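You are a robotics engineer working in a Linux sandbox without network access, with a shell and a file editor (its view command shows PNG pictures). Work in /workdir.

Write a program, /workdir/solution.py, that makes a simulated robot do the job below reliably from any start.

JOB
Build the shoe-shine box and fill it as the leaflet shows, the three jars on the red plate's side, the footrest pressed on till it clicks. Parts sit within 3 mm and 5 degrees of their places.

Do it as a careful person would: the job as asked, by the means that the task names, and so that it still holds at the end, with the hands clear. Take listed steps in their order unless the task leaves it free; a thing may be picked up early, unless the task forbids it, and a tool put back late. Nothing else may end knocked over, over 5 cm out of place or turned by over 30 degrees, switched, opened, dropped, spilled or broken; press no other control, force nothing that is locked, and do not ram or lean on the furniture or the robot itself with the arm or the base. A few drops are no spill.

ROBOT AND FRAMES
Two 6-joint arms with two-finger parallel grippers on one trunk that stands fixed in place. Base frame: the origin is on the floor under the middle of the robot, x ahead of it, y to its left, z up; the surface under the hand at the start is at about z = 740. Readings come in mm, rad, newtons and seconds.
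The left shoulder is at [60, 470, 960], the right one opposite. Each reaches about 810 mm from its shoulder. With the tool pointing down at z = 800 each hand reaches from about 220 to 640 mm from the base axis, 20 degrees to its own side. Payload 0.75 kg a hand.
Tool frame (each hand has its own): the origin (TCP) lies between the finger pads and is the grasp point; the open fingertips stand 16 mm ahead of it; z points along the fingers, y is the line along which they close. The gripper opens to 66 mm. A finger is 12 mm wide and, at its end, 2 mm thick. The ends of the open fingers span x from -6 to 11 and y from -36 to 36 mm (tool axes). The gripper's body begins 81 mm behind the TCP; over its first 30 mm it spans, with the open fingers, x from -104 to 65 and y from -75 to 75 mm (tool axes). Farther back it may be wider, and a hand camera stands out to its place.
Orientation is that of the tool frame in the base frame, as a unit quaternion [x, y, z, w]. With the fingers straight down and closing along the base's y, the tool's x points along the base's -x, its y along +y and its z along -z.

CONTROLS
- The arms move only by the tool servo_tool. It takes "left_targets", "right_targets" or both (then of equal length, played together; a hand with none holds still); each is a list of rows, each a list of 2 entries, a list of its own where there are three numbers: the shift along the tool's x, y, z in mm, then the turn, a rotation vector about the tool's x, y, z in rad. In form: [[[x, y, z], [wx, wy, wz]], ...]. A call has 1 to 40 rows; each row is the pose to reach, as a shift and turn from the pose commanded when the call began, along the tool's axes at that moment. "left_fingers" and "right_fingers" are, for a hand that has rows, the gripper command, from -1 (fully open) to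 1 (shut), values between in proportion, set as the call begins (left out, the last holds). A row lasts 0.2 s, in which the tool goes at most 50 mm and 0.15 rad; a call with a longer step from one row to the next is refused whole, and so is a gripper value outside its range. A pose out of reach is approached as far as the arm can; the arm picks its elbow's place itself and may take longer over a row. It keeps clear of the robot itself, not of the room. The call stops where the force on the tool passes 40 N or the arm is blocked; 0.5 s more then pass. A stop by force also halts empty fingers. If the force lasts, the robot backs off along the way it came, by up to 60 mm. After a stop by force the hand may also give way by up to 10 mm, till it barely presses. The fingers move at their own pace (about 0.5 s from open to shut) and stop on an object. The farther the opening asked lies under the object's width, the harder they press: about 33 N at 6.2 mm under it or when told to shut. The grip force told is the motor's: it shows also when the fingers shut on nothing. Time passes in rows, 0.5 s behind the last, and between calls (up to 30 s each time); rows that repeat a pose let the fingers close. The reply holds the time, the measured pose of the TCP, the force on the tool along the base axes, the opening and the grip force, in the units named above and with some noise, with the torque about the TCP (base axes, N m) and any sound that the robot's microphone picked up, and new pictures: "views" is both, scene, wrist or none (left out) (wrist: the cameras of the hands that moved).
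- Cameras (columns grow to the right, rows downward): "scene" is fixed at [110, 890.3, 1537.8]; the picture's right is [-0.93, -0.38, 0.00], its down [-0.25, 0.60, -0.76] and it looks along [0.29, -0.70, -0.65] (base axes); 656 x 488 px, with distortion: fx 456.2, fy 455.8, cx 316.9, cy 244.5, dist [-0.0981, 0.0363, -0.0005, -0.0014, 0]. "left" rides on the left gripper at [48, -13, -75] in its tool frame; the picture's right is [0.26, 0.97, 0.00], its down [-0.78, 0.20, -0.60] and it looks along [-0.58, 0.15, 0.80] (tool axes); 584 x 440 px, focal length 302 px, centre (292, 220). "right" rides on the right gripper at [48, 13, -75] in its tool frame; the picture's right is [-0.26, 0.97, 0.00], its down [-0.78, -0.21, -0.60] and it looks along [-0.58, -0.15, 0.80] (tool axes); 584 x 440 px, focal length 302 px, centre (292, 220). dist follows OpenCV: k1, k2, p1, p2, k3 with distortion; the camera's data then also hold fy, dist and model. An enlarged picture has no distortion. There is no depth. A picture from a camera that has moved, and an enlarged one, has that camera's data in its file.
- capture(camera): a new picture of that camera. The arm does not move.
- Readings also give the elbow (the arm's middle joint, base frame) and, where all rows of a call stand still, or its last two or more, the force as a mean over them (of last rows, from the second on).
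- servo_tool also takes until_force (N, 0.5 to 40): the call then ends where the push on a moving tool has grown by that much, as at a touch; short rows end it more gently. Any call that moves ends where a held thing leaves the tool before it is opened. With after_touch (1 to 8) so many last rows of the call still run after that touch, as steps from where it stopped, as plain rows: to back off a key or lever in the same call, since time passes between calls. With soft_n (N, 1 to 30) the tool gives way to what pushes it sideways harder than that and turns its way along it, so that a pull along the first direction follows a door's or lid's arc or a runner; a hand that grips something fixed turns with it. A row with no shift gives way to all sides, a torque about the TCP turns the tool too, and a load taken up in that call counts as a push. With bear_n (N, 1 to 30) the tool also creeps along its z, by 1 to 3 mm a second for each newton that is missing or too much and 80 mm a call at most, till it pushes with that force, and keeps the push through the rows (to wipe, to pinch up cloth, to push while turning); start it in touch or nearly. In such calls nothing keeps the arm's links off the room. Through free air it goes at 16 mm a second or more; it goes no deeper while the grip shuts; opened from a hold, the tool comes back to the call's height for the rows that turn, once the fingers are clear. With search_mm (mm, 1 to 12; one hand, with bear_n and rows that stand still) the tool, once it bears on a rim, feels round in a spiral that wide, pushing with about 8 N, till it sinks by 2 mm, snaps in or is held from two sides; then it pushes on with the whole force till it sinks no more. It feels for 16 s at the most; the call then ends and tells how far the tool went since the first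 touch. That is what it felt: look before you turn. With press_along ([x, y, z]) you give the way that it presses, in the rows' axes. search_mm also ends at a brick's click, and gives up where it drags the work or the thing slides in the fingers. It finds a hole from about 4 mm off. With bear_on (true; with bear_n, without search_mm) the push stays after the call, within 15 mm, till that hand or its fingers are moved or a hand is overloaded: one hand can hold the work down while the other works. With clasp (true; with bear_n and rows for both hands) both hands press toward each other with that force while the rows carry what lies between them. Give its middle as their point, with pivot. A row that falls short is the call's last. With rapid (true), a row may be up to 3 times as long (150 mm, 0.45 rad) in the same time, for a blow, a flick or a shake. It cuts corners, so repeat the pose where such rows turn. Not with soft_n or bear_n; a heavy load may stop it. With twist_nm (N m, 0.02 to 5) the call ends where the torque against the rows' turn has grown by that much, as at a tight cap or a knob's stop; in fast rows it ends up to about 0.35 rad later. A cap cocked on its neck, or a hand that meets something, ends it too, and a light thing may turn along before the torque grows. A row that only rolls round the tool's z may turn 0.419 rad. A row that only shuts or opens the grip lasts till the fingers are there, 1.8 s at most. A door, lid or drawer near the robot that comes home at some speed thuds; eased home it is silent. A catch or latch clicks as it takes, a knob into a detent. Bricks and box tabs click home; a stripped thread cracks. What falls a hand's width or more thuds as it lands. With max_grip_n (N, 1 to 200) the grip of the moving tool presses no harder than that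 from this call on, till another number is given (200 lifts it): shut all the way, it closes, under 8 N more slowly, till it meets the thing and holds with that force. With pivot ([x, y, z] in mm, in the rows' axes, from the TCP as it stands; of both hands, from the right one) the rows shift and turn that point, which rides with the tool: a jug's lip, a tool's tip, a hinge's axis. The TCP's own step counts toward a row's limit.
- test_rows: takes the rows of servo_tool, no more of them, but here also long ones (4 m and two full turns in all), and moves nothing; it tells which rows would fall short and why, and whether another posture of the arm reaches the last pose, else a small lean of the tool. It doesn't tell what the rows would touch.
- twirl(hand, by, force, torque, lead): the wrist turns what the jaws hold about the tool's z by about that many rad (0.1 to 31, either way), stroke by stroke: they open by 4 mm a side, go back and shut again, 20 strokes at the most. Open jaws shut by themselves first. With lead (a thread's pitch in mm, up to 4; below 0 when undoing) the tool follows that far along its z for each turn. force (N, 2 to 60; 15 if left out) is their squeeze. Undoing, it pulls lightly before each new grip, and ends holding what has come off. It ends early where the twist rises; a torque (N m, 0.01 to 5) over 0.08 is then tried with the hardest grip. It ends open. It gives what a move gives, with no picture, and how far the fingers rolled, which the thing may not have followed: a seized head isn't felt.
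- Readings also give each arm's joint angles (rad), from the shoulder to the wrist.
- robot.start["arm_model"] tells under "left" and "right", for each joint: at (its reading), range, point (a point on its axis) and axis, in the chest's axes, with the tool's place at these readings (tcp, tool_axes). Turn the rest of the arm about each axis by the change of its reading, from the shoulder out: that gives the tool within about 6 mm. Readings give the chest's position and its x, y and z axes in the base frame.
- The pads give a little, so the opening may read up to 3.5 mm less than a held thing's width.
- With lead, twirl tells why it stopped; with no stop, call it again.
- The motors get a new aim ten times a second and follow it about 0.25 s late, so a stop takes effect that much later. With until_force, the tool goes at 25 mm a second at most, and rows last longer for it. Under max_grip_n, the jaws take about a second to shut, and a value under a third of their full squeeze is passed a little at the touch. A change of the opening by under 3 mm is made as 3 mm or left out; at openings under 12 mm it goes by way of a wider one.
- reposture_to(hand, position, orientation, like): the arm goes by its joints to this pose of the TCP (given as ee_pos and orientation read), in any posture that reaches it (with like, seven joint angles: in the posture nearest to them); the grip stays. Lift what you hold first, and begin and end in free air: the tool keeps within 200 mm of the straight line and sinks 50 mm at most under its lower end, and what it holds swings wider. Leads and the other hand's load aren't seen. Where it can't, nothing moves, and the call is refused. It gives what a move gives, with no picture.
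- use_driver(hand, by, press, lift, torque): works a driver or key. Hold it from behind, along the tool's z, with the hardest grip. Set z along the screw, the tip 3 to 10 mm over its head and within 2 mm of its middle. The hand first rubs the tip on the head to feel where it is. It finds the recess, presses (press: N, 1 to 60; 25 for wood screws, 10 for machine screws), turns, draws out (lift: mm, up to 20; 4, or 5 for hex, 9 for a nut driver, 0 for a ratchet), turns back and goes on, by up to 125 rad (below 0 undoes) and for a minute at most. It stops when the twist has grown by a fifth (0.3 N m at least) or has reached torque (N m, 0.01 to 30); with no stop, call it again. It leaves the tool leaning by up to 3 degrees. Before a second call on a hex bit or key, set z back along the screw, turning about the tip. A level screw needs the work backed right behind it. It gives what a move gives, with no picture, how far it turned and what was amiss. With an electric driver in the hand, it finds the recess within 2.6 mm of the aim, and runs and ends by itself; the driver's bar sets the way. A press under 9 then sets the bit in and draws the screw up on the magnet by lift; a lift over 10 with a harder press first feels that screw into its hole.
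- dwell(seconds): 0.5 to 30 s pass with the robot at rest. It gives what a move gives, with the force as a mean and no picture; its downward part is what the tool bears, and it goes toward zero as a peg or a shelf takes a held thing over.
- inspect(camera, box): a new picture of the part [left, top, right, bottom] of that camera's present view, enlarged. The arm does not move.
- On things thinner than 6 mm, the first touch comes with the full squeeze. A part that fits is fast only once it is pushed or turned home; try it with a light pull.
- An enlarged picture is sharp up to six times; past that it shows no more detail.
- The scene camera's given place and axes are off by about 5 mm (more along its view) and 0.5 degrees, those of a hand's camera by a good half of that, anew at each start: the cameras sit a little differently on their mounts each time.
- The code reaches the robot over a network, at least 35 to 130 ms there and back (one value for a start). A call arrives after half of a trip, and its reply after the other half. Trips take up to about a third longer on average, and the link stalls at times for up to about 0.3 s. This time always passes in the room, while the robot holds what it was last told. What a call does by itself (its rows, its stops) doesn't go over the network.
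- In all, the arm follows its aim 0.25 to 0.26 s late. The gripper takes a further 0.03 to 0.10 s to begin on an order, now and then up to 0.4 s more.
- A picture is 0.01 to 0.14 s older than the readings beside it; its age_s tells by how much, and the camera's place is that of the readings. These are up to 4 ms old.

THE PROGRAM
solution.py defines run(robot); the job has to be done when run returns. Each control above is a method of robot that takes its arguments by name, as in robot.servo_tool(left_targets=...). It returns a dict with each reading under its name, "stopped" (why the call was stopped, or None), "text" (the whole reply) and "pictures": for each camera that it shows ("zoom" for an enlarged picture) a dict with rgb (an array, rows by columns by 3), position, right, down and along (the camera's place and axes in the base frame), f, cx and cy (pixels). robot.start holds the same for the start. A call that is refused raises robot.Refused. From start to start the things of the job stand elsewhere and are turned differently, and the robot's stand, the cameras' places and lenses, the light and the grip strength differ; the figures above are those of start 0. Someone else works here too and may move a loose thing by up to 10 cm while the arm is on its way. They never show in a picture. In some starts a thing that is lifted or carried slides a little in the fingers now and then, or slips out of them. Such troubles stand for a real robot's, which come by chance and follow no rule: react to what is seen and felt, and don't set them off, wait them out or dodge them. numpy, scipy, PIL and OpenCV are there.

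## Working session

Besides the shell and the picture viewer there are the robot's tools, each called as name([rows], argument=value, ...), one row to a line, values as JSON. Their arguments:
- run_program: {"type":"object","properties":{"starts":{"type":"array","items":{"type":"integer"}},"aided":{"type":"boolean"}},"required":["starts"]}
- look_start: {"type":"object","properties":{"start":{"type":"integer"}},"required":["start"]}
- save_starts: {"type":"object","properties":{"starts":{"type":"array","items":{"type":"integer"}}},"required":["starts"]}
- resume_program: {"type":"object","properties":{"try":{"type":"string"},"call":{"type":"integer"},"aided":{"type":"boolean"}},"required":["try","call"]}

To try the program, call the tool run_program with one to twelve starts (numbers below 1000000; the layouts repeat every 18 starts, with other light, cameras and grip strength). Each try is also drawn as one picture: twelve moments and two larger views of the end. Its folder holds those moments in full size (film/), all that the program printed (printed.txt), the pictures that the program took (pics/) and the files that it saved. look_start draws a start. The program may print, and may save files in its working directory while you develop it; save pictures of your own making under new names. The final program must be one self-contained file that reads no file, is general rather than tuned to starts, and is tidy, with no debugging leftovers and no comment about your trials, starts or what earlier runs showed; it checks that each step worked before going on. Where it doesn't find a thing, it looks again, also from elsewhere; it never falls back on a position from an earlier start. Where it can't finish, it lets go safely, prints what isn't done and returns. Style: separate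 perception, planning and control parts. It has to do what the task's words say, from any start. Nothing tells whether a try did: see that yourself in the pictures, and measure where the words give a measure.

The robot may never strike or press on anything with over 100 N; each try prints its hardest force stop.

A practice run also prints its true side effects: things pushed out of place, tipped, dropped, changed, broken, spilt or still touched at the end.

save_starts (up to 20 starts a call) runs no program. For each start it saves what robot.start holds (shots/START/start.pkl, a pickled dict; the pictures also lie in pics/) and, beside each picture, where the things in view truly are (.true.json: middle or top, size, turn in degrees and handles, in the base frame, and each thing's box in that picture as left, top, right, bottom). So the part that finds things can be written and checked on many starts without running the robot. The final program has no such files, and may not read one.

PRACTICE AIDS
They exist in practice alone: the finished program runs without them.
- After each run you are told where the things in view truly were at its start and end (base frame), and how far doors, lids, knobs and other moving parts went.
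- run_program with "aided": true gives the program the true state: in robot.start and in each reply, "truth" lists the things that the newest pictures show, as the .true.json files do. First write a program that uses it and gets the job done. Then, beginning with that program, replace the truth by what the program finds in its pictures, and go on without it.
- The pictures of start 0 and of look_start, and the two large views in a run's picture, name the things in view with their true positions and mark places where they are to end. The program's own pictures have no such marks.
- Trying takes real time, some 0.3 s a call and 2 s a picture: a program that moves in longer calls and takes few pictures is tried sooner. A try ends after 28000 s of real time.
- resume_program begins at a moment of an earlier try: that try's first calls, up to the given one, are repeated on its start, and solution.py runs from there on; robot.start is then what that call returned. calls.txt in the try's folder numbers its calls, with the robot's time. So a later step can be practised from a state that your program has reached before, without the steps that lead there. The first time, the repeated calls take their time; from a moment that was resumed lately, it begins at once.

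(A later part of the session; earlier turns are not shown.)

```bash
cd /workdir && cat src/a_geometry.py src/b_robot.py
```

```text
import functools
import itertools

import cv2
import numpy as np
from scipy.spatial import ConvexHull
from scipy.spatial.transform import Rotation

# ======================================================================================
# Geometry
# ======================================================================================

RAD = np.pi / 180
UP = np.array([0.0, 0.0, 1.0])


def vec(*values):
    return np.array(values, float)


def norm(v, axis=None):
    return np.linalg.norm(v, axis=axis)


def unit(v):
    v = np.asarray(v, float)
    return v / (np.linalg.norm(v, axis=-1, keepdims=True) + 1e-12)


def wrap(angle, period=2 * np.pi):
    return (angle + period / 2) % period - period / 2


def rotation(axis, angle):
    """Rotation matrices about the axis 0, 1 or 2, for one angle or an array of them."""
    i, j = (axis + 1) % 3, (axis + 2) % 3
    R = np.zeros(np.shape(angle) + (3, 3))
    R[..., axis, axis] = 1
    R[..., i, i] = R[..., j, j] = np.cos(angle)
    R[..., j, i] = np.sin(angle)
    R[..., i, j] = -R[..., j, i]
    return R


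rot_x, rot_y, rot_z = (functools.partial(rotation, axis) for axis in range(3))


def rot_exp(w):
    return cv2.Rodrigues(np.array(w, float))[0]


def rot_log(R):
    return Rotation.from_matrix(R).as_rotvec()


def pose(R=np.eye(3), p=(0, 0, 0)):
    T = np.zeros(np.broadcast_shapes(np.shape(R)[:-2], np.shape(p)[:-1]) + (4, 4))
    T[..., :3, :3] = R
    T[..., :3, 3] = p
    T[..., 3, 3] = 1
    return T


def shift(x=0.0, y=0.0, z=0.0):
    return pose(p=np.stack(np.broadcast_arrays(x, y, z), -1))


def upright(x, y, z, yaw=0.0):
    return shift(x, y, z) @ pose(rot_z(yaw))


def inverse(T):
    R = np.swapaxes(T[..., :3, :3], -1, -2)
    return pose(R, -(R @ T[..., :3, 3:])[..., 0])


def apply(T, points):
    origin = T[:3, 3] if T.ndim == 2 else T[..., None, :3, 3]
    return np.asarray(points, float) @ np.swapaxes(T[..., :3, :3], -1, -2) + origin


def adjoint(T):
    """Turns a small motion (shift, turn) in the axes of T into the same motion in its parent's."""
    A = np.zeros((6, 6))
    A[:3, :3] = A[3:, 3:] = T[:3, :3]
    A[:3, 3:] = np.cross(T[:3, 3], T[:3, :3].T).T
    return A


def twist(d):
    """The pose that a shift d[:3] and a rotation vector d[3:] describe."""
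    return pose(rot_exp(d[3:]), d[:3])


def untwist(T):
    return np.r_[T[:3, 3], rot_log(T[:3, :3])]


def yaw_of(T):
    return float(np.arctan2(T[1, 0] - T[0, 1], T[0, 0] + T[1, 1]))


def tilt_of(T):
    return float(np.arccos(np.clip(T[2, 2], -1, 1)))


def spread(x, y, z, rx, ry, rz):
    """Standard deviations of a pose, given in mm and degrees."""
    return vec(x, y, z, rx * RAD, ry * RAD, rz * RAD)


class Frame:
    """A pose that rides on a parent frame, or stands in the base frame."""

    def __init__(self, T=None, parent=None):
        self.T = np.eye(4) if T is None else T.copy()
        self.parent = parent

    def world(self):
        return self.T if self.parent is None else self.parent.world() @ self.T

    def chain(self):
        return [self] + ([] if self.parent is None else self.parent.chain())

    def put(self, T):
        T = T if self.parent is None else inverse(self.parent.world()) @ T
        self.T = twist(untwist(T))

    def attach(self, parent):
        T = self.world()
        self.parent = parent
        self.put(T)

    def motions(self):
        """How the frame moves in the base frame with each of its unknown errors."""
        return adjoint(self.world())

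    def correct(self, errors):
        self.T = self.T @ twist(errors)


class Shape:
    """The edges of a thing, as points with tangents, and its volume, as convex solids."""

    def __init__(self):
        self.points = np.zeros((0, 3))
        self.tangents = np.zeros((0, 3))
        self.outward = np.zeros((0, 3))
        self.edge = np.zeros(0, int)
        self.tubes = []
        self.solids = []
        self.corners = []

    def _add_edge(self, points, tangents, outward):
        number = self.edge[-1] + 1 if len(self.edge) else 0
        self.points = np.vstack([self.points, points])
        self.tangents = np.vstack([self.tangents, np.broadcast_to(tangents, points.shape)])
        self.outward = np.vstack([self.outward, np.broadcast_to(outward, points.shape)])
        self.edge = np.r_[self.edge, np.full(len(points), number)]

    def line(self, a, b, outward=(0, 0, 1)):
        a, b = vec(*a), vec(*b)
        length = norm(b - a)
        margin = min(1.0, 0.3 * length)
        along = np.linspace(margin, length - margin, max(2, int(length)))
        self._add_edge(a + along[:, None] * unit(b - a), unit(b - a), unit(outward))
        return self

    def ring(self, z, radius, x=0.0, y=0.0, facing=1.0):
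        """A level circle; a radius below zero makes it the rim of a hole."""
        a = np.linspace(0, 2 * np.pi, max(24, int(6 * abs(radius))), endpoint=False)
        radial = np.c_[np.cos(a), np.sin(a), 0 * a]
        self._add_edge(vec(x, y, z) + radius * radial, np.cross(UP, radial), unit(radial + facing * UP))
        return self

    def outline(self, corners, z, facing=1.0):
        """Edges along a level polygon, whose corners run anticlockwise round the material."""
        for a, b in zip(corners, np.roll(corners, -1, axis=0)):
            self.line((*a, z), (*b, z), unit((b[1] - a[1], a[0] - b[0], 0)) + facing * UP)
        return self

    def solid(self, corners):
        corners = np.array(corners, float)
        planes = ConvexHull(corners).equations
        _, first = np.unique(planes.round(5), axis=0, return_index=True)
        self.solids.append(planes[first])
        self.corners.append(corners)
        return self

    def block(self, box):
        return self.solid(list(itertools.product(box[0:2], box[2:4], box[4:6])))

    def lathe(self, profile, x=0.0, y=0.0):
        """A round body from (z, radius) pairs."""
        a = np.linspace(0, 2 * np.pi, 16, endpoint=False)
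        for (z0, r0), (z1, r1) in zip(profile[:-1], profile[1:]):
            if z1 > z0:
                self.solid([(x + r * np.cos(t), y + r * np.sin(t), z) for z, r in ((z0, r0), (z1, r1)) for t in a])
                self.tubes.append((x, y, z0, r0, z1, r1))
        return self

    def carved(self, add, cut=()):
        """A body of the boxes `add` less the boxes `cut`, each (x0, x1, y0, y1, z0, z1)."""
        boxes = np.array(list(add) + list(cut), float)
        grid = [np.unique(boxes[:, 2 * k:2 * k + 2]) for k in range(3)]
        full = np.zeros([len(g) - 1 for g in grid], bool)
        for n, box in enumerate(boxes):
            full[tuple(slice(*np.searchsorted(grid[k], box[2 * k:2 * k + 2])) for k in range(3))] = n < len(add)
        self._carved_edges(grid, np.pad(full, 1))
        self._carved_solids(grid, full)
        return self

    def _carved_edges(self, grid, full):
        signs = np.array([[-1, -1], [-1, 1], [1, -1], [1, 1]])
        for k in range(3):
            u, v = [axis for axis in range(3) if axis != k]
            cells = full.transpose(u, v, k)
            for i, j in itertools.product(range(len(grid[u])), range(len(grid[v]))):
                around = [tuple(c) for c in cells[i:i + 2, j:j + 2, 1:-1].reshape(4, -1).T]
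                start = 0
                for filled, run in itertools.groupby(around):
                    end = start + len(list(run))
                    if sum(filled) == 1:
                        a, b, outward = np.zeros((3, 3))
                        a[[u, v, k]] = grid[u][i], grid[v][j], grid[k][start]
                        b[[u, v, k]] = grid[u][i], grid[v][j], grid[k][end]
                        outward[[u, v]] = -signs[filled.index(True)]
                        self.line(a, b, outward)
                    start = end

    def _carved_solids(self, grid, full):
        todo = full.copy()
        while todo.any():
            low = np.argwhere(todo)[0]
            span = np.array([low, low + 1])
            for k, (end, step) in itertools.product(range(3), ((1, 1), (0, -1))):
                while 0 <= span[end, k] + step <= full.shape[k]:
                    span[end, k] += step
                    if not full[tuple(map(slice, *span))].all():
                        span[end, k] -= step
                        break
            todo[tuple(map(slice, *span))] = False
            self.block([grid[k][span[end, k]] for k in range(3) for end in (0, 1)])

    def done(self):
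        corners = np.vstack(self.corners)
        self.low, self.high = corners.min(0), corners.max(0)
        self.middle = (self.low + self.high) / 2
        self.radius = norm(self.high - self.low) / 2
        self.planes = np.vstack(self.solids)
        self.first_plane = np.cumsum([0] + [len(s) for s in self.solids[:-1]])
        return self

    def skin(self, spacing):
        """Points all over the surface, about `spacing` apart."""
        points = [np.vstack(self.corners)]
        for corners in self.corners:
            for a, b, c in corners[ConvexHull(corners).simplices]:
                n = int(2 * max(norm(a - b), norm(b - c), norm(a - c)) / spacing) + 1
                i, j = np.triu_indices(n + 1)
                points.append(a + np.outer(i / n, b - a) + np.outer(1 - j / n, c - a))
        points = np.vstack(points)
        points = points[self.distance(points) > -0.01]
        return points[np.unique((points / spacing).round(), axis=0, return_index=True)[1]]

    def contour(self, eye):
        """Edge points, tangents, outward directions and edge numbers as seen from `eye`."""
        parts = [(self.points, self.tangents, self.outward, self.edge)]
        for n, (x, y, z0, r0, z1, r1) in enumerate(self.tubes):
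            slope = (r1 - r0) / (z1 - z0)
            away = np.hypot(eye[0] - x, eye[1] - y)
            reach = r0 + slope * (eye[2] - z0)
            if abs(reach) >= away or z1 - z0 < 3:
                continue
            z = np.linspace(z0 + 0.7, z1 - 0.7, int(z1 - z0))
            for side in (0, 1):
                a = np.arctan2(eye[1] - y, eye[0] - x) + (2 * side - 1) * np.arccos(reach / away)
                radial = vec(np.cos(a), np.sin(a), 0)
                points = vec(x, y, 0) + np.outer(r0 + slope * (z - z0), radial) + np.outer(z, UP)
                parts.append((points, np.tile(unit(UP + slope * radial), (len(z), 1)),
                              np.tile(radial, (len(z), 1)), np.full(len(z), 1000 + 2 * n + side)))
        return [np.concatenate(column) for column in zip(*parts)]

    def crossing(self, points, eye):
        """How many mm of the way from each point to `eye` lie inside the shape."""
        a = points @ self.planes[:, :3].T + self.planes[:, 3]
        b = self.planes[:, :3] @ eye + self.planes[:, 3]
        slope = np.where(np.abs(a - b) < 1e-9, 1e-9, a - b)
        t = a / slope
        enter = np.maximum.reduceat(np.where(slope > 0, t, 0), self.first_plane, axis=1).clip(0, None)
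        leave = np.minimum.reduceat(np.where(slope < 0, t, 1), self.first_plane, axis=1).clip(None, 1)
        return (leave - enter).clip(0, None).max(1) * norm(points - eye, 1)

    def distance(self, points):
        """A lower bound of each point's distance from the shape, below zero inside it."""
        a = points @ self.planes[:, :3].T + self.planes[:, 3]
        return np.maximum.reduceat(a, self.first_plane, axis=1).min(1)


# ======================================================================================
# The robot's build
# ======================================================================================

SIDES = ("left", "right")
SHOULDER = {"left": vec(60, 470, 960), "right": vec(60, -470, 960)}
HANDED = {"left": -1.0, "right": 1.0}
ELBOW_OFFSET, FOREARM, HAND_LENGTH = vec(60, 0, 300), 300.0, 199.8
JOINT_AXES = (2, 1, 1, 0, 1, 0)
JOINT_LOW = vec(-0.9, -1.7, 0.5, -2.9, 0.3, -2.95)
JOINT_HIGH = vec(2.2, 1.12, 2.7, 2.9, 2.1, 2.95)
FLANGE = pose(rot_y(np.pi / 2), (HAND_LENGTH, 0, 0))
FINGERS_DOWN = np.diag([-1.0, 1.0, -1.0])
FINGER_TIP = vec(3.3, 0, 16)
FULL_GAP = 66.0
CAMERA_MOUNT = {"left": pose(rot_exp(vec(-31.2, -24.0, 72.42) * RAD), (48.3, -13, -74.8)),
                "right": pose(rot_exp(vec(-25.7, -33.42, 100.8) * RAD), (48.3, 13, -74.8))}
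FOCAL, PICTURE_SIZE = 302.1, vec(584, 440)


def joint_frames(side, q):
    """The frames behind the six joints and, last, the tool's; q may hold many postures."""
    q = np.asarray(q, float)
    places = (SHOULDER[side], (0, 0, 0), ELBOW_OFFSET, (FOREARM, 0, 0), (0, 0, 0), (0, 0, 0))
    frames = [np.eye(4)]
    for k, (axis, place) in enumerate(zip(JOINT_AXES, places)):
        angle = q[..., k] * (1 if axis == 1 else HANDED[side]) - (k == 2) * np.pi / 2
        frames.append(frames[-1] @ pose(rotation(axis, angle), place))
    return frames[1:] + [frames[-1] @ FLANGE]


def tool_pose(side, q):
    return joint_frames(side, q)[-1]


def joint_motions(side, q):
    """The tool's motion (shift at the base's origin, turn) for each joint, as columns."""
    return np.array([adjoint(T)[:, 3 + axis] * (1 if axis == 1 else HANDED[side])
                     for T, axis in zip(joint_frames(side, q), JOINT_AXES)]).T


def joints_for(side, T):
    """The elbow-up postures for the tool poses T; out of reach, the elbow is straight."""
    upper = norm(ELBOW_OFFSET)
    bend = np.arctan2(ELBOW_OFFSET[0], ELBOW_OFFSET[2])
    wrist = T[..., :3, 3] - HAND_LENGTH * T[..., :3, 2] - SHOULDER[side]
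    d = norm(wrist, -1)
    waist = np.arctan2(wrist[..., 1], wrist[..., 0])
    shoulder = (np.arccos(wrist[..., 2] / d) - bend
                - np.arccos(np.clip((upper ** 2 + d ** 2 - FOREARM ** 2) / (2 * upper * d), -1, 1)))
    elbow = np.pi + bend - np.arccos(np.clip((upper ** 2 + FOREARM ** 2 - d ** 2) / (2 * upper * FOREARM), -1, 1))
    M = rot_y(np.pi / 2 - shoulder - elbow) @ rot_z(-waist) @ T[..., :3, :3] @ FLANGE[:3, :3].T
    g = HANDED[side]
    return np.stack([g * waist, shoulder, elbow, g * np.arctan2(M[..., 1, 0], -M[..., 2, 0]),
                     np.arccos(np.clip(M[..., 0, 0], -1, 1)), g * np.arctan2(M[..., 0, 1], M[..., 0, 2])], -1)


def joint_room(q):
    """How far, in rad, a posture is from the nearest end of the joints' useful ranges."""
    return np.minimum(q - JOINT_LOW, JOINT_HIGH - q).min(-1)


def weight_torques(q):
    """What the arm's own weight puts on each joint, in N m."""
    _, shoulder, elbow, roll, pitch, _ = np.moveaxis(q, -1, 0)
    sin, cos = np.sin(shoulder + elbow), np.cos(shoulder + elbow)
    hand = 90 * (sin * np.cos(pitch) + cos * np.cos(roll) * np.sin(pitch))
    forearm = hand + 1.5 * FOREARM * sin
    upper = forearm + 2.5 * (ELBOW_OFFSET[0] * np.cos(shoulder) + ELBOW_OFFSET[2] * np.sin(shoulder))
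    wrist = 90 * (sin * np.cos(roll) * np.cos(pitch) + cos * np.sin(pitch))
    return 0.008 * np.stack([0 * hand, upper, forearm, -90 * sin * np.sin(roll) * np.sin(pitch), wrist, 0 * hand], -1)


def tool_turn(heading, lean):
    """The tool's axes with the fingers down and leaning forward, toward the compass `heading`."""
    return rot_z(heading) @ rot_y(-np.asarray(lean)) @ FINGERS_DOWN


def finger_shape(sign):
    """One finger, with the inner face of its tip at y = 0."""
    def section(z, x0, x1, y0, y1):
        return np.array([(x0, y0, z), (x1, y0, z), (x1, y1, z), (x0, y1, z)]) * (1, sign, 1)

    tip, middle = section(16, -1.54, 8.25, 0, 2.16), section(-25, -15.57, 16.89, 3.72, 18.86)
    root = section(-60, -28, 28, 6.9, 30)
    shape = Shape().line(tip[0], tip[1])
    for k in (0, 2):
        shape.line(tip[k], middle[k] + 0.3 * (middle[k] - tip[k]), middle[k] - middle.mean(0))
    shape.solid(np.r_[tip, middle]).solid(np.r_[middle, root])
    return shape.solid(np.r_[root, section(-80, -18, 23, 6.9, 30)]).done()


FINGER_SHAPES = {sign: finger_shape(sign) for sign in (-1, 1)}
PALM_SHAPE = (Shape().block((-16, 28, -77, 77, -105, -80)).block((28, 66, -36, 36, -108, -74))
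              .block((-112, -38, -28, 28, -145, -101)).block((-38, 38, -36, 36, -235, -100)).done())
FOREARM_SHAPE = Shape().block((-35, FOREARM, -36, 36, -28, 28)).done()
UPPER_ARM_SHAPE = Shape().block((-30, 30, -45, 45, 0, 330)).block((-30, 90, -45, 45, 270, 330)).done()


class Linkage(Frame):
    """Where a tool truly is: its reading, corrected for the errors of the arm's build.

    The errors are the joints' offsets, their sag under the arm's weight, a rest that changes
    as the arm moves, and the shoulder's own place.
    """

    OFFSET, SAG, REST, BASE = slice(0, 6), slice(6, 12), slice(12, 18), slice(18, 24)
    REST_SPREAD = vec(0.04, 0.04, 0.05, 0.07, 0.07, 0.07) * RAD
    SPREAD = np.r_[np.full(6, 1.5 * RAD), vec(0, 0.001, 0.002, 0.004, 0.004, 0), REST_SPREAD,
                   spread(3, 3, 3, 0.2, 0.2, 0.01)]

    def __init__(self, side):
        super().__init__()
        self.side = side
        self.errors = np.zeros(len(self.SPREAD))
        self.q = np.zeros(6)

    def offsets(self, q):
        e = self.errors
        return e[self.OFFSET] + e[self.SAG] * weight_torques(q) + e[self.REST]

    def base(self):
        return pose(p=SHOULDER[self.side]) @ twist(self.errors[self.BASE]) @ pose(p=-SHOULDER[self.side])

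    def true_pose(self, q):
        return self.base() @ tool_pose(self.side, q + self.offsets(q))

    def readings_for(self, T):
        """The joint readings at which the tool truly has the pose T."""
        q = joints_for(self.side, inverse(self.base()) @ T)
        return q - self.offsets(q - self.errors[self.OFFSET])

    def note(self, q, belief):
        """Takes new joint readings; the rest of the error fades with the way gone."""
        kept, fresh = np.ones(len(self.errors)), np.zeros(len(self.errors))
        kept[self.REST] = np.exp(-norm(q - self.q))
        fresh[self.REST] = self.REST_SPREAD * np.sqrt(1 - kept[self.REST] ** 2)
        belief.fade(self, kept, fresh)
        self.q = q
        self.correct(self.errors * (kept - 1))

    def motions(self):
        joints = adjoint(self.base()) @ joint_motions(self.side, self.q + self.offsets(self.q))
        return np.c_[joints, joints * weight_torques(self.q), joints,
                     adjoint(pose(p=SHOULDER[self.side]))]

    def correct(self, errors):
        self.errors = self.errors + errors
        self.T = self.true_pose(self.q)
```

```bash
cd /workdir && cat src/c_parts.py src/d_belief.py src/e_vision.py
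```

```text
# ======================================================================================
# The kit
# ======================================================================================

TABLE_Z = 740.0
WALL = 45.5
POST_X, POST_Y, DIVIDER_X = 125.0, 78.0, 40.0
ITEM_X, ITEM_Y = 79.0, 39.0
QUARTERS = np.arange(4) * np.pi / 2
HALVES = np.arange(2) * np.pi


def square(x, y, half, z0, z1):
    return x - half, x + half, y - half, y + half, z0, z1


def floor_shape():
    holes = [square(x, y, 7.4, -12, 0) for x in (-POST_X, POST_X) for y in (-POST_Y, POST_Y)]
    return Shape().carved([(-145, 145, -98, 98, -17, 0)], holes).done()


def post_shape():
    shape = Shape().carved([square(0, 0, 14, 0, 46), square(0, 0, 6.9, -12, 0)],
                           [(8, 14, -5.6, 5.6, 0, 46), (-5.6, 5.6, 8, 14, 0, 46)])
    return shape.lathe([(46, 4.5), (56.5, 4.5), (58, 3)]).done()


def panel_shape(half, grooves, width):
    return Shape().carved([(-half, half, -5, 5, 0, WALL)],
                          [(x - width / 2, x + width / 2, 1, 5, 0, WALL) for x in grooves]).done()


def divider_shape():
    return Shape().carved([(-76.5, 76.5, -3, 3, 0, WALL)], [(-5.6, 5.6, -3, 3, 22, WALL)]).done()


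def handle_shape():
    slots = [(x - 3.6, x + 3.6, -5, 5, 0, 23.2) for x in (-DIVIDER_X, DIVIDER_X)]
    return Shape().carved([(-123.5, 123.5, -5, 5, 0, WALL), (-80, 80, -5, 5, 0, 125), (-30, 30, -5, 5, 0, 135)],
                          slots + [(-42, 42, -5, 5, 74, 102)]).done()


def rail_shape():
    shape = Shape().carved([(-95, 95, -14, 14, 0, 12)])
    return shape.ring(12, -5.2, -POST_Y).ring(12, -5.2, POST_Y).done()


def round_shape(profile, rims):
    shape = Shape().lathe(profile).ring(0.5, profile[0][1], facing=-1)
    for z, radius in rims:
        shape.ring(z, radius)
    return shape.done()


def footrest_shape():
    half = np.array([(-100, 12), (-96, 19.5), (-88, 22.5), (-60, 22), (-18.5, 19.3), (20, 24.5), (50, 28),
                     (74, 25.5), (92, 19), (101, 11), (104.5, 3)])
    rim = np.r_[half * (1, -1), half[::-1]]
    shape = Shape().outline(rim, 21)
    for part in (rim[rim[:, 0] <= -18.5], rim[rim[:, 0] >= -18.5]):
        shape.solid([(x, y, z) for x, y in part for z in (11, 21)])
    for x in (-80, -66, -52, 30, 44, 58, 72):
        shape.outline(vec((-3, -19), (-3, 19), (3, 19), (3, -19)) + (x, 0), 21.7)
    return shape.block((-34, 34, -9, 9, 0, 11)).done()


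def holder_shape():
    holes = [square(x, 0, 8, 3, 16) for x in (-90, -30, 30, 90)]
    return Shape().carved([(-108.3, 108.3, -22, 22, 0, 16)], holes).done()


def leaflet_shape():
    sheet = np.array([(0, -215, 2), (0, 215, 2), (147, 215, 257), (147, -215, 257)])
    shape = Shape().solid(np.r_[sheet, sheet + (4, 0, -2)])
    for a, b in zip(sheet, np.roll(sheet, 1, axis=0)):
        shape.line(a, b, (a + b) / 2 - sheet.mean(0))
    return shape.done()


class Kind:
    """What the things of one name have in common.

    `same` lists the turns about z that leave such a thing as it is (None: it is round), and
    `alike` those that change only a detail.
    """

    def __init__(self, name, shape, colour, same=(0.0,), alike=(0.0,)):
        self.name, self.shape, self.colour = name, shape, colour
        self.round = same is None
        self.same = np.arange(24) * np.pi / 12 if self.round else np.array(same)
        self.alike = np.array(alike)


JAR_SHAPE = round_shape([(0, 23), (48, 23), (48, 23.5), (61, 23.5), (62, 22.5)], [(61.6, 23.1)])
FLOOR = Kind("box floor", floor_shape(), "tan", alike=HALVES)
POST = Kind("corner post", post_shape(), "walnut", alike=QUARTERS)
LONG_PANEL = Kind("long panel", panel_shape(116.5, (-DIVIDER_X, DIVIDER_X), 7.2), "green", alike=HALVES)
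SHORT_PANEL = Kind("short panel", panel_shape(69.5, (0,), 11.2), "green", alike=HALVES)
DIVIDER = Kind("divider", divider_shape(), "tan", same=HALVES)
HANDLE = Kind("handle board", handle_shape(), "tan", same=HALVES)
RAIL = Kind("rail", rail_shape(), "walnut", same=HALVES)
BLACK_JAR = Kind("black jar", JAR_SHAPE, "black", None)
BROWN_JAR = Kind("brown jar", JAR_SHAPE, "brown", None)
WHITE_JAR = Kind("white jar", JAR_SHAPE, "white", None)
BOTTLE = Kind("bottle", round_shape([(0, 22), (72, 22), (82, 12.3), (103, 12.3)], [(103, 12)]), "blue", None)
BRUSH = Kind("brush", round_shape([(0, 20.5), (18, 20.5), (18, 22.5), (30, 22.5), (30, 9), (54, 9), (60, 14.5),
                                   (66, 15), (74, 14.5), (82, 9.5)], [(30, 22.3)]), "tan", None)
CAN = Kind("can", round_shape([(0, 21.7), (100, 21.7)], [(100, 21.3)]), "red", None)
FOOTREST = Kind("footrest", footrest_shape(), "walnut", alike=HALVES)
HOLDER = Kind("post holder", holder_shape(), "tan", same=HALVES)
LEAFLET = Kind("leaflet", leaflet_shape(), "white")
FINGER = {sign: Kind("finger", shape, "black") for sign, shape in FINGER_SHAPES.items()}
PALM = Kind("palm", PALM_SHAPE, "black")
LOWER_LINK = Kind("forearm", FOREARM_SHAPE, "black")
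UPPER_LINK = Kind("upper arm", UPPER_ARM_SHAPE, "black")


class Body(Frame):
    """A thing of some kind at some pose."""

    def __init__(self, kind, T=None, parent=None):
        super().__init__(T, parent)
        self.kind, self.shape = kind, kind.shape


# ======================================================================================
# Perception: what is known, and how well
# ======================================================================================

class Belief:
    """A Kalman filter over the small errors of all frames: arms, cameras and things."""

    def __init__(self):
        self.P = np.zeros((0, 0))
        self.slots = {}

    def add(self, frame, deviations):
        """Begins anew with a frame, whose errors have these standard deviations."""
        if frame not in self.slots:
            self.slots[frame] = slice(len(self.P), len(self.P) + len(deviations))
            self.P = np.pad(self.P, (0, len(deviations)))
        self.fade(frame, 0.0, deviations)

    def fade(self, frame, kept, deviations):
        """Keeps a share of a frame's errors and adds fresh ones."""
        slot = self.slots[frame]
        scale = np.ones(len(self.P))
        scale[slot] = kept
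        self.P *= np.outer(scale, scale)
        self.P[slot, slot] += np.diag(np.square(deviations))

    def loosen(self, frame, deviations, at=np.eye(4)):
        """Allows for an unknown small move of a frame about the pose `at` in it."""
        slot = self.slots[frame]
        root = adjoint(at) * deviations
        self.P[slot, slot] += root @ root.T

    def jacobian(self, frame, reference=None):
        """How the errors move `frame` against `reference`, in the frame's own axes."""
        J = np.zeros((6, len(self.P)))
        chain, other = frame.chain(), reference.chain() if reference else []
        for link in chain + other:
            if link in self.slots and (link in chain) != (link in other):
                J[:, self.slots[link]] = link.motions() * (1 if link in chain else -1)
        return adjoint(inverse(frame.world())) @ J

    def doubt(self, frame, reference=None):
        J = self.jacobian(frame, reference)
        return J @ self.P @ J.T

    def attach(self, frame, parent):
        J = self.jacobian(frame, parent)
        change = np.eye(len(self.P))
        change[self.slots[frame]] = J
        self.P = change @ self.P @ change.T
        frame.attach(parent)

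    def update(self, frame, reference, measured, information):
        """Takes in a pose of `frame` in `reference`, measured with that information matrix."""
        made = np.zeros(len(self.P))
        for _ in range(3):
            J = self.jacobian(frame, reference)
            present = frame.world() if reference is None else inverse(reference.world()) @ frame.world()
            gain = self.P @ J.T @ np.linalg.solve(np.eye(6) + information @ J @ self.P @ J.T, information)
            step = gain @ (untwist(inverse(present) @ measured) + J @ made) - made
            for link, slot in self.slots.items():
                link.correct(step[slot])
            made += step
        self.P -= gain @ J @ self.P
        self.P = (self.P + self.P.T) / 2

    def tell(self, frame, reference, measured, deviations, at=np.eye(4)):
        """As update, with standard deviations that hold at the pose `at` in the frame."""
        root = adjoint(inverse(at)) / deviations[:, None]
        self.update(frame, reference, measured, root.T @ root)


# ======================================================================================
# Perception: pictures, colours and edges
# ======================================================================================

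def ramp(x, zero, one):
    return np.clip((x - zero) / (one - zero), 0, 1)


def colour_share(colour, tint):
    """How well tints (log RGB, less the table's) go with a named colour, from 0 to 1."""
    red, yellow, light = tint[..., 0] - tint[..., 1], tint[..., 1] - tint[..., 2], tint.max(-1)
    if colour == "tan":
        return ramp(yellow, 0.08, 0.16) * ramp(red, 0.0, 0.06) * ramp(yellow - 1.2 * red, -0.04, 0.04)
    if colour == "walnut":
        return (ramp(red, 0.04, 0.12) * ramp(red, 0.48, 0.40) * ramp(yellow, -0.08, 0.0)
                * ramp(yellow - 1.2 * red, 0.04, -0.04))
    if colour == "brown":
        return ramp(red, 0.35, 0.43) * ramp(red, 0.8, 0.68) * ramp(yellow, 0.06, 0.16)
    if colour == "red":
        return ramp(red, 0.5, 0.75) * ramp(yellow, 0.4, 0.25)
    if colour == "green":
        return ramp(red, -0.08, -0.2) * ramp(yellow, -0.12, -0.02)
    if colour == "blue":
        return ramp(red, -0.15, -0.3) * ramp(yellow, -0.2, -0.35)
    if colour == "black":
        return ramp(light, -0.35, -0.7) * ramp(np.abs(red), 0.28, 0.18) * ramp(yellow - red / 3, 0.14, 0.04)
    return ramp(np.hypot(red, yellow), 0.2, 0.12) * ramp(light, -0.15, 0.35)


def table_tint(pictures):
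    """The log RGB of the commonest light grey in these pictures."""
    tints = np.vstack([np.log(p.smooth[::4, ::4].reshape(-1, 3) + 8) for p in pictures])
    tints = tints[tints[:, 1] > np.log(70)]
    hues, centre = np.diff(tints, axis=1), vec(0.12, -0.04)
    for radius in (0.16, 0.1, 0.07, 0.05, 0.05):
        near = norm(hues - centre, 1) < radius
        if near.any():
            centre = np.median(hues[near], axis=0)
    return np.median(tints[norm(hues - centre, 1).argsort()[:len(hues) // 6]], axis=0).astype(np.float32)


class Camera(Frame):
    def __init__(self, T, parent):
        super().__init__(T, parent)
        self.grey = np.log(np.float32([118, 133, 128]))


class Picture:
    def __init__(self, data, camera):
        self.camera = camera
        self.smooth = cv2.GaussianBlur(np.asarray(data["rgb"], np.float32), (0, 0), 0.7)
        self.focal, self.centre = data["f"], vec(data["cx"], data["cy"]) - 0.5
        self.size = vec(*self.smooth.shape[1::-1])
        self.grain = 0.3 + 2.0 * float(np.median(np.abs(np.diff(self.smooth[::3], axis=1))))

    def project(self, points):
        """Pixels and depths of points in the base frame."""
        local = apply(inverse(self.camera.world()), points)
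        depth = np.maximum(local[..., 2], 1e-3)
        return local[..., :2] / depth[..., None] * self.focal + self.centre, depth

    def holds(self, pixels, border=4):
        return ((pixels > border) & (pixels < self.size - 1 - border)).all(-1)

    def sample(self, pixels):
        pixels = pixels.astype(np.float32)
        return cv2.remap(self.smooth, pixels[..., 0], pixels[..., 1], cv2.INTER_CUBIC,
                         borderMode=cv2.BORDER_REPLICATE).clip(0, None)

    def tint(self, rgb):
        return np.log(rgb + 8) - self.camera.grey


def hidden(points, eye, blockers, depth=1.5):
    """Which points have one of the blockers between them and the eye."""
    result = np.zeros(len(points), bool)
    rays = points - eye
    for body in blockers:
        T = body.world()
        middle = apply(T, body.shape.middle) - eye
        along = np.clip(rays @ middle / (rays * rays).sum(1), 0, 1)
        near = np.flatnonzero(~result & (norm(along[:, None] * rays - middle, 1) < body.shape.radius))
        if len(near):
            back = inverse(T)
            result[near] = body.shape.crossing(apply(back, points[near]), apply(back, eye)) > depth
    return result


class Edges:
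    """Samples along the edges of a body at the pose T that a picture should show."""

    def __init__(self, picture, body, T, blockers):
        self.picture, self.colour = picture, body.kind.colour
        camera = picture.camera.world()
        eye = apply(inverse(T), camera[:3, 3])
        points, tangents, outward, edge = body.shape.contour(eye)
        pixels, depth = picture.project(apply(T, points))
        along = (picture.project(apply(T, points + 0.1 * tangents))[0] - pixels) * 10
        length = norm(along, 1)
        length *= picture.holds(pixels) & (depth > 15) & (length > 0.25 * picture.focal / depth)
        density = 1.2 / np.sqrt(np.bincount(edge, length)[edge] + 10)
        k = np.flatnonzero(np.diff(np.floor(np.cumsum(length * density) + 0.5), prepend=0))
        k = k[body.shape.crossing(points[k] + 0.05 * outward[k], eye) < 0.3]
        k = k[~hidden(apply(T, points[k]), camera[:3, 3], [b for b in blockers if b is not body])]

        self.points, self.pixels, self.edge, self.scale = points[k], pixels[k], edge[k], picture.focal / depth[k]
        self.along = unit(along[k])
        across = self.along[:, ::-1] * (-1, 1)
        ray = (self.pixels - picture.centre) / picture.focal
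        slope = np.c_[across, -(across * ray).sum(1)] * self.scale[:, None] @ camera[:3, :3].T @ T[:3, :3]
        sign = np.where((slope * outward[k]).sum(1, keepdims=True) < 0, -1, 1)
        self.across = sign * across
        self.J = sign * np.c_[slope, np.cross(self.points, slope)]

    def __len__(self):
        return len(self.edge)

    def crowded(self):
        """Which samples have another edge so close beside them that the two blur into one."""
        apart = self.pixels[:, None] - self.pixels
        return ((np.abs((apart * self.across).sum(2)) < 2.5) & (np.abs((apart * self.along).sum(2)) < 10)
                & (np.abs(self.across @ self.across.T) > 0.95) & (self.edge[:, None] != self.edge)).any(1)

    def steps(self, reach):
        """Offsets across each sample, every half pixel, and how clear a step of colour lies there."""
        pad = 6
        offsets = np.arange(-2 * reach - pad - 1, 2 * reach + pad + 2) / 2
        line = self.pixels[:, None] + offsets[:, None] * self.across[:, None]
        rgb = sum(self.picture.sample(line + t * self.along[:, None]) for t in (-1.5, 0, 1.5)) / 3
        slope = norm(rgb[:, 2:] - rgb[:, :-2], 2)
        before, peak, after = (slope[:, pad + k:slope.shape[1] - pad + k] for k in (-1, 0, 1))
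        rise = peak - 0.6 * np.minimum(slope[:, :-2 * pad], slope[:, 2 * pad:])
        inside = rgb[:, pad - 3:-pad - 5]
        faint = self.picture.grain + 0.012 * inside.mean(2)
        clear = ramp(rise / faint, 0.7, 2.5) * (0.7 + 0.3 * ramp(rise / faint, 2.5, 10))
        clear *= (peak > before) & (peak >= after)
        clear *= 0.3 + 0.7 * np.sqrt(colour_share(self.colour, self.picture.tint(inside)))
        return offsets[pad + 1:-pad - 1] + 0.25 * (before - after) / np.minimum(before - 2 * peak + after, -1e-6), clear

    def nearest(self, reach):
        """The offset of the likeliest step near each sample, and its weight."""
        offsets, clear = self.steps(reach)
        best = (clear * np.exp(-0.5 * (offsets / (0.5 * reach)) ** 2)).argmax(1)
        rows = np.arange(len(self))
        return offsets[rows, best].clip(-reach, reach), clear[rows, best]


def consensus(J, clear, reach, rng):
    """The unit-normal errors x at which most samples, shifted by J x pixels, meet a step."""
    x = rng.normal(size=(1500, J.shape[1])) * 1.2
    x[0] = 0
    rows = np.arange(len(J)) * (clear.shape[1] + 2)
    worth = min(1.0, 60 / len(J))
    shape = np.linalg.inv(np.linalg.cholesky(J.T @ J / len(J) + np.eye(J.shape[1]) * reach ** 2 / 200))
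    for width in np.geomspace(max(reach / 7, 1.0), 0.7, 5):
        radius = int(4 * width)
        padded = np.pad(clear, ((0, 0), (radius, radius)))
        score = np.max([padded[:, k:k + clear.shape[1]] * np.exp(-0.5 * ((k - radius) / (2 * width)) ** 2)
                        for k in range(2 * radius + 1)], axis=0)
        score = np.pad(score, ((0, 0), (1, 1))).ravel().astype(np.float32)
        columns = (2 * (x @ J.T + reach) + 1.5).clip(0, clear.shape[1] + 1).astype(int)
        order = np.argsort(0.5 * (x * x).sum(1) - worth * score[rows + columns].sum(1))
        best = x[order[:40]]
        x = np.repeat(best, 20, axis=0) + rng.normal(size=(800, J.shape[1])) @ shape * (0.5 * width)
        x[:40] = best
    return best[0]


class Match:
    """The pose at which a body's edges fit some pictures best, given a doubt about its pose."""

    def __init__(self, body, pictures, doubt, blockers, start=None):
        self.body, self.pictures, self.blockers = body, pictures, blockers
        self.start = body.world() if start is None else start
        self.T, self.information, self.support, self.count, self.strain = self.start, np.zeros((6, 6)), 0.0, 0, 0.0
        values, vectors = np.linalg.eigh(doubt)
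        self.root = vectors * np.sqrt(values.clip(1e-12, None))
        self.x = np.zeros(6)
        for reach in self._search():
            self._refine(reach)

    def _edges(self):
        found = (Edges(picture, self.body, self.T, self.blockers) for picture in self.pictures)
        return [edges for edges in found if len(edges)]

    def _move(self, x):
        self.x, self.strain = x, float(norm(x))
        self.T = self.start @ twist(self.root @ x)

    def _search(self):
        self.edges = self._edges()
        if sum(map(len, self.edges)) < 6:
            return ()
        J = np.vstack([edges.J for edges in self.edges]) @ self.root
        reach = int(min(3 * np.percentile(norm(J, 1), 90) + 2, 60))
        if reach <= 3:
            return 3, 2
        clear = np.vstack([edges.steps(reach)[1] for edges in self.edges])
        self._move(consensus(J, clear, reach, np.random.default_rng(0)))
        return (5, 3, 2) if reach > 12 else (3, 2)

    def _refine(self, reach):
        self.edges = self._edges()
        self.count = sum(map(len, self.edges))
        if not self.count:
            return
        J = np.vstack([edges.J for edges in self.edges])
        offsets, clear = map(np.concatenate, zip(*(edges.nearest(reach) for edges in self.edges)))
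        noise = np.concatenate([0.35 + 0.6 * edges.crowded() for edges in self.edges])
        scale = np.concatenate([edges.scale for edges in self.edges])
        labels = np.concatenate([edges.edge + 10000 * n for n, edges in enumerate(self.edges)])
        member = (labels == np.unique(labels)[:, None]).astype(float)
        bias = 0.2 ** 2 + (0.1 * member @ scale / member.sum(1)) ** 2
        A, step = np.c_[J, offsets], np.zeros(6)
        for width in np.geomspace(reach, 1.0, 4):
            misfit = (offsets - J @ self.root @ step) / (width * np.maximum(1, 0.25 * scale))
            weight = clear / (1 + misfit ** 2) ** 2 / noise ** 2
            sums = (member * weight) @ A
            normal = A.T @ (A * weight[:, None]) - sums.T @ (sums / (member @ weight + 1 / bias)[:, None])
            step = np.linalg.solve(self.root.T @ normal[:6, :6] @ self.root + np.eye(6),
                                   self.root.T @ normal[:6, 6] - self.x)
        self.fits = clear * np.exp(-0.5 * misfit ** 2)
        self.support = float(self.fits.mean())
        self.information = normal[:6, :6]
        self._move(self.x + step)
```

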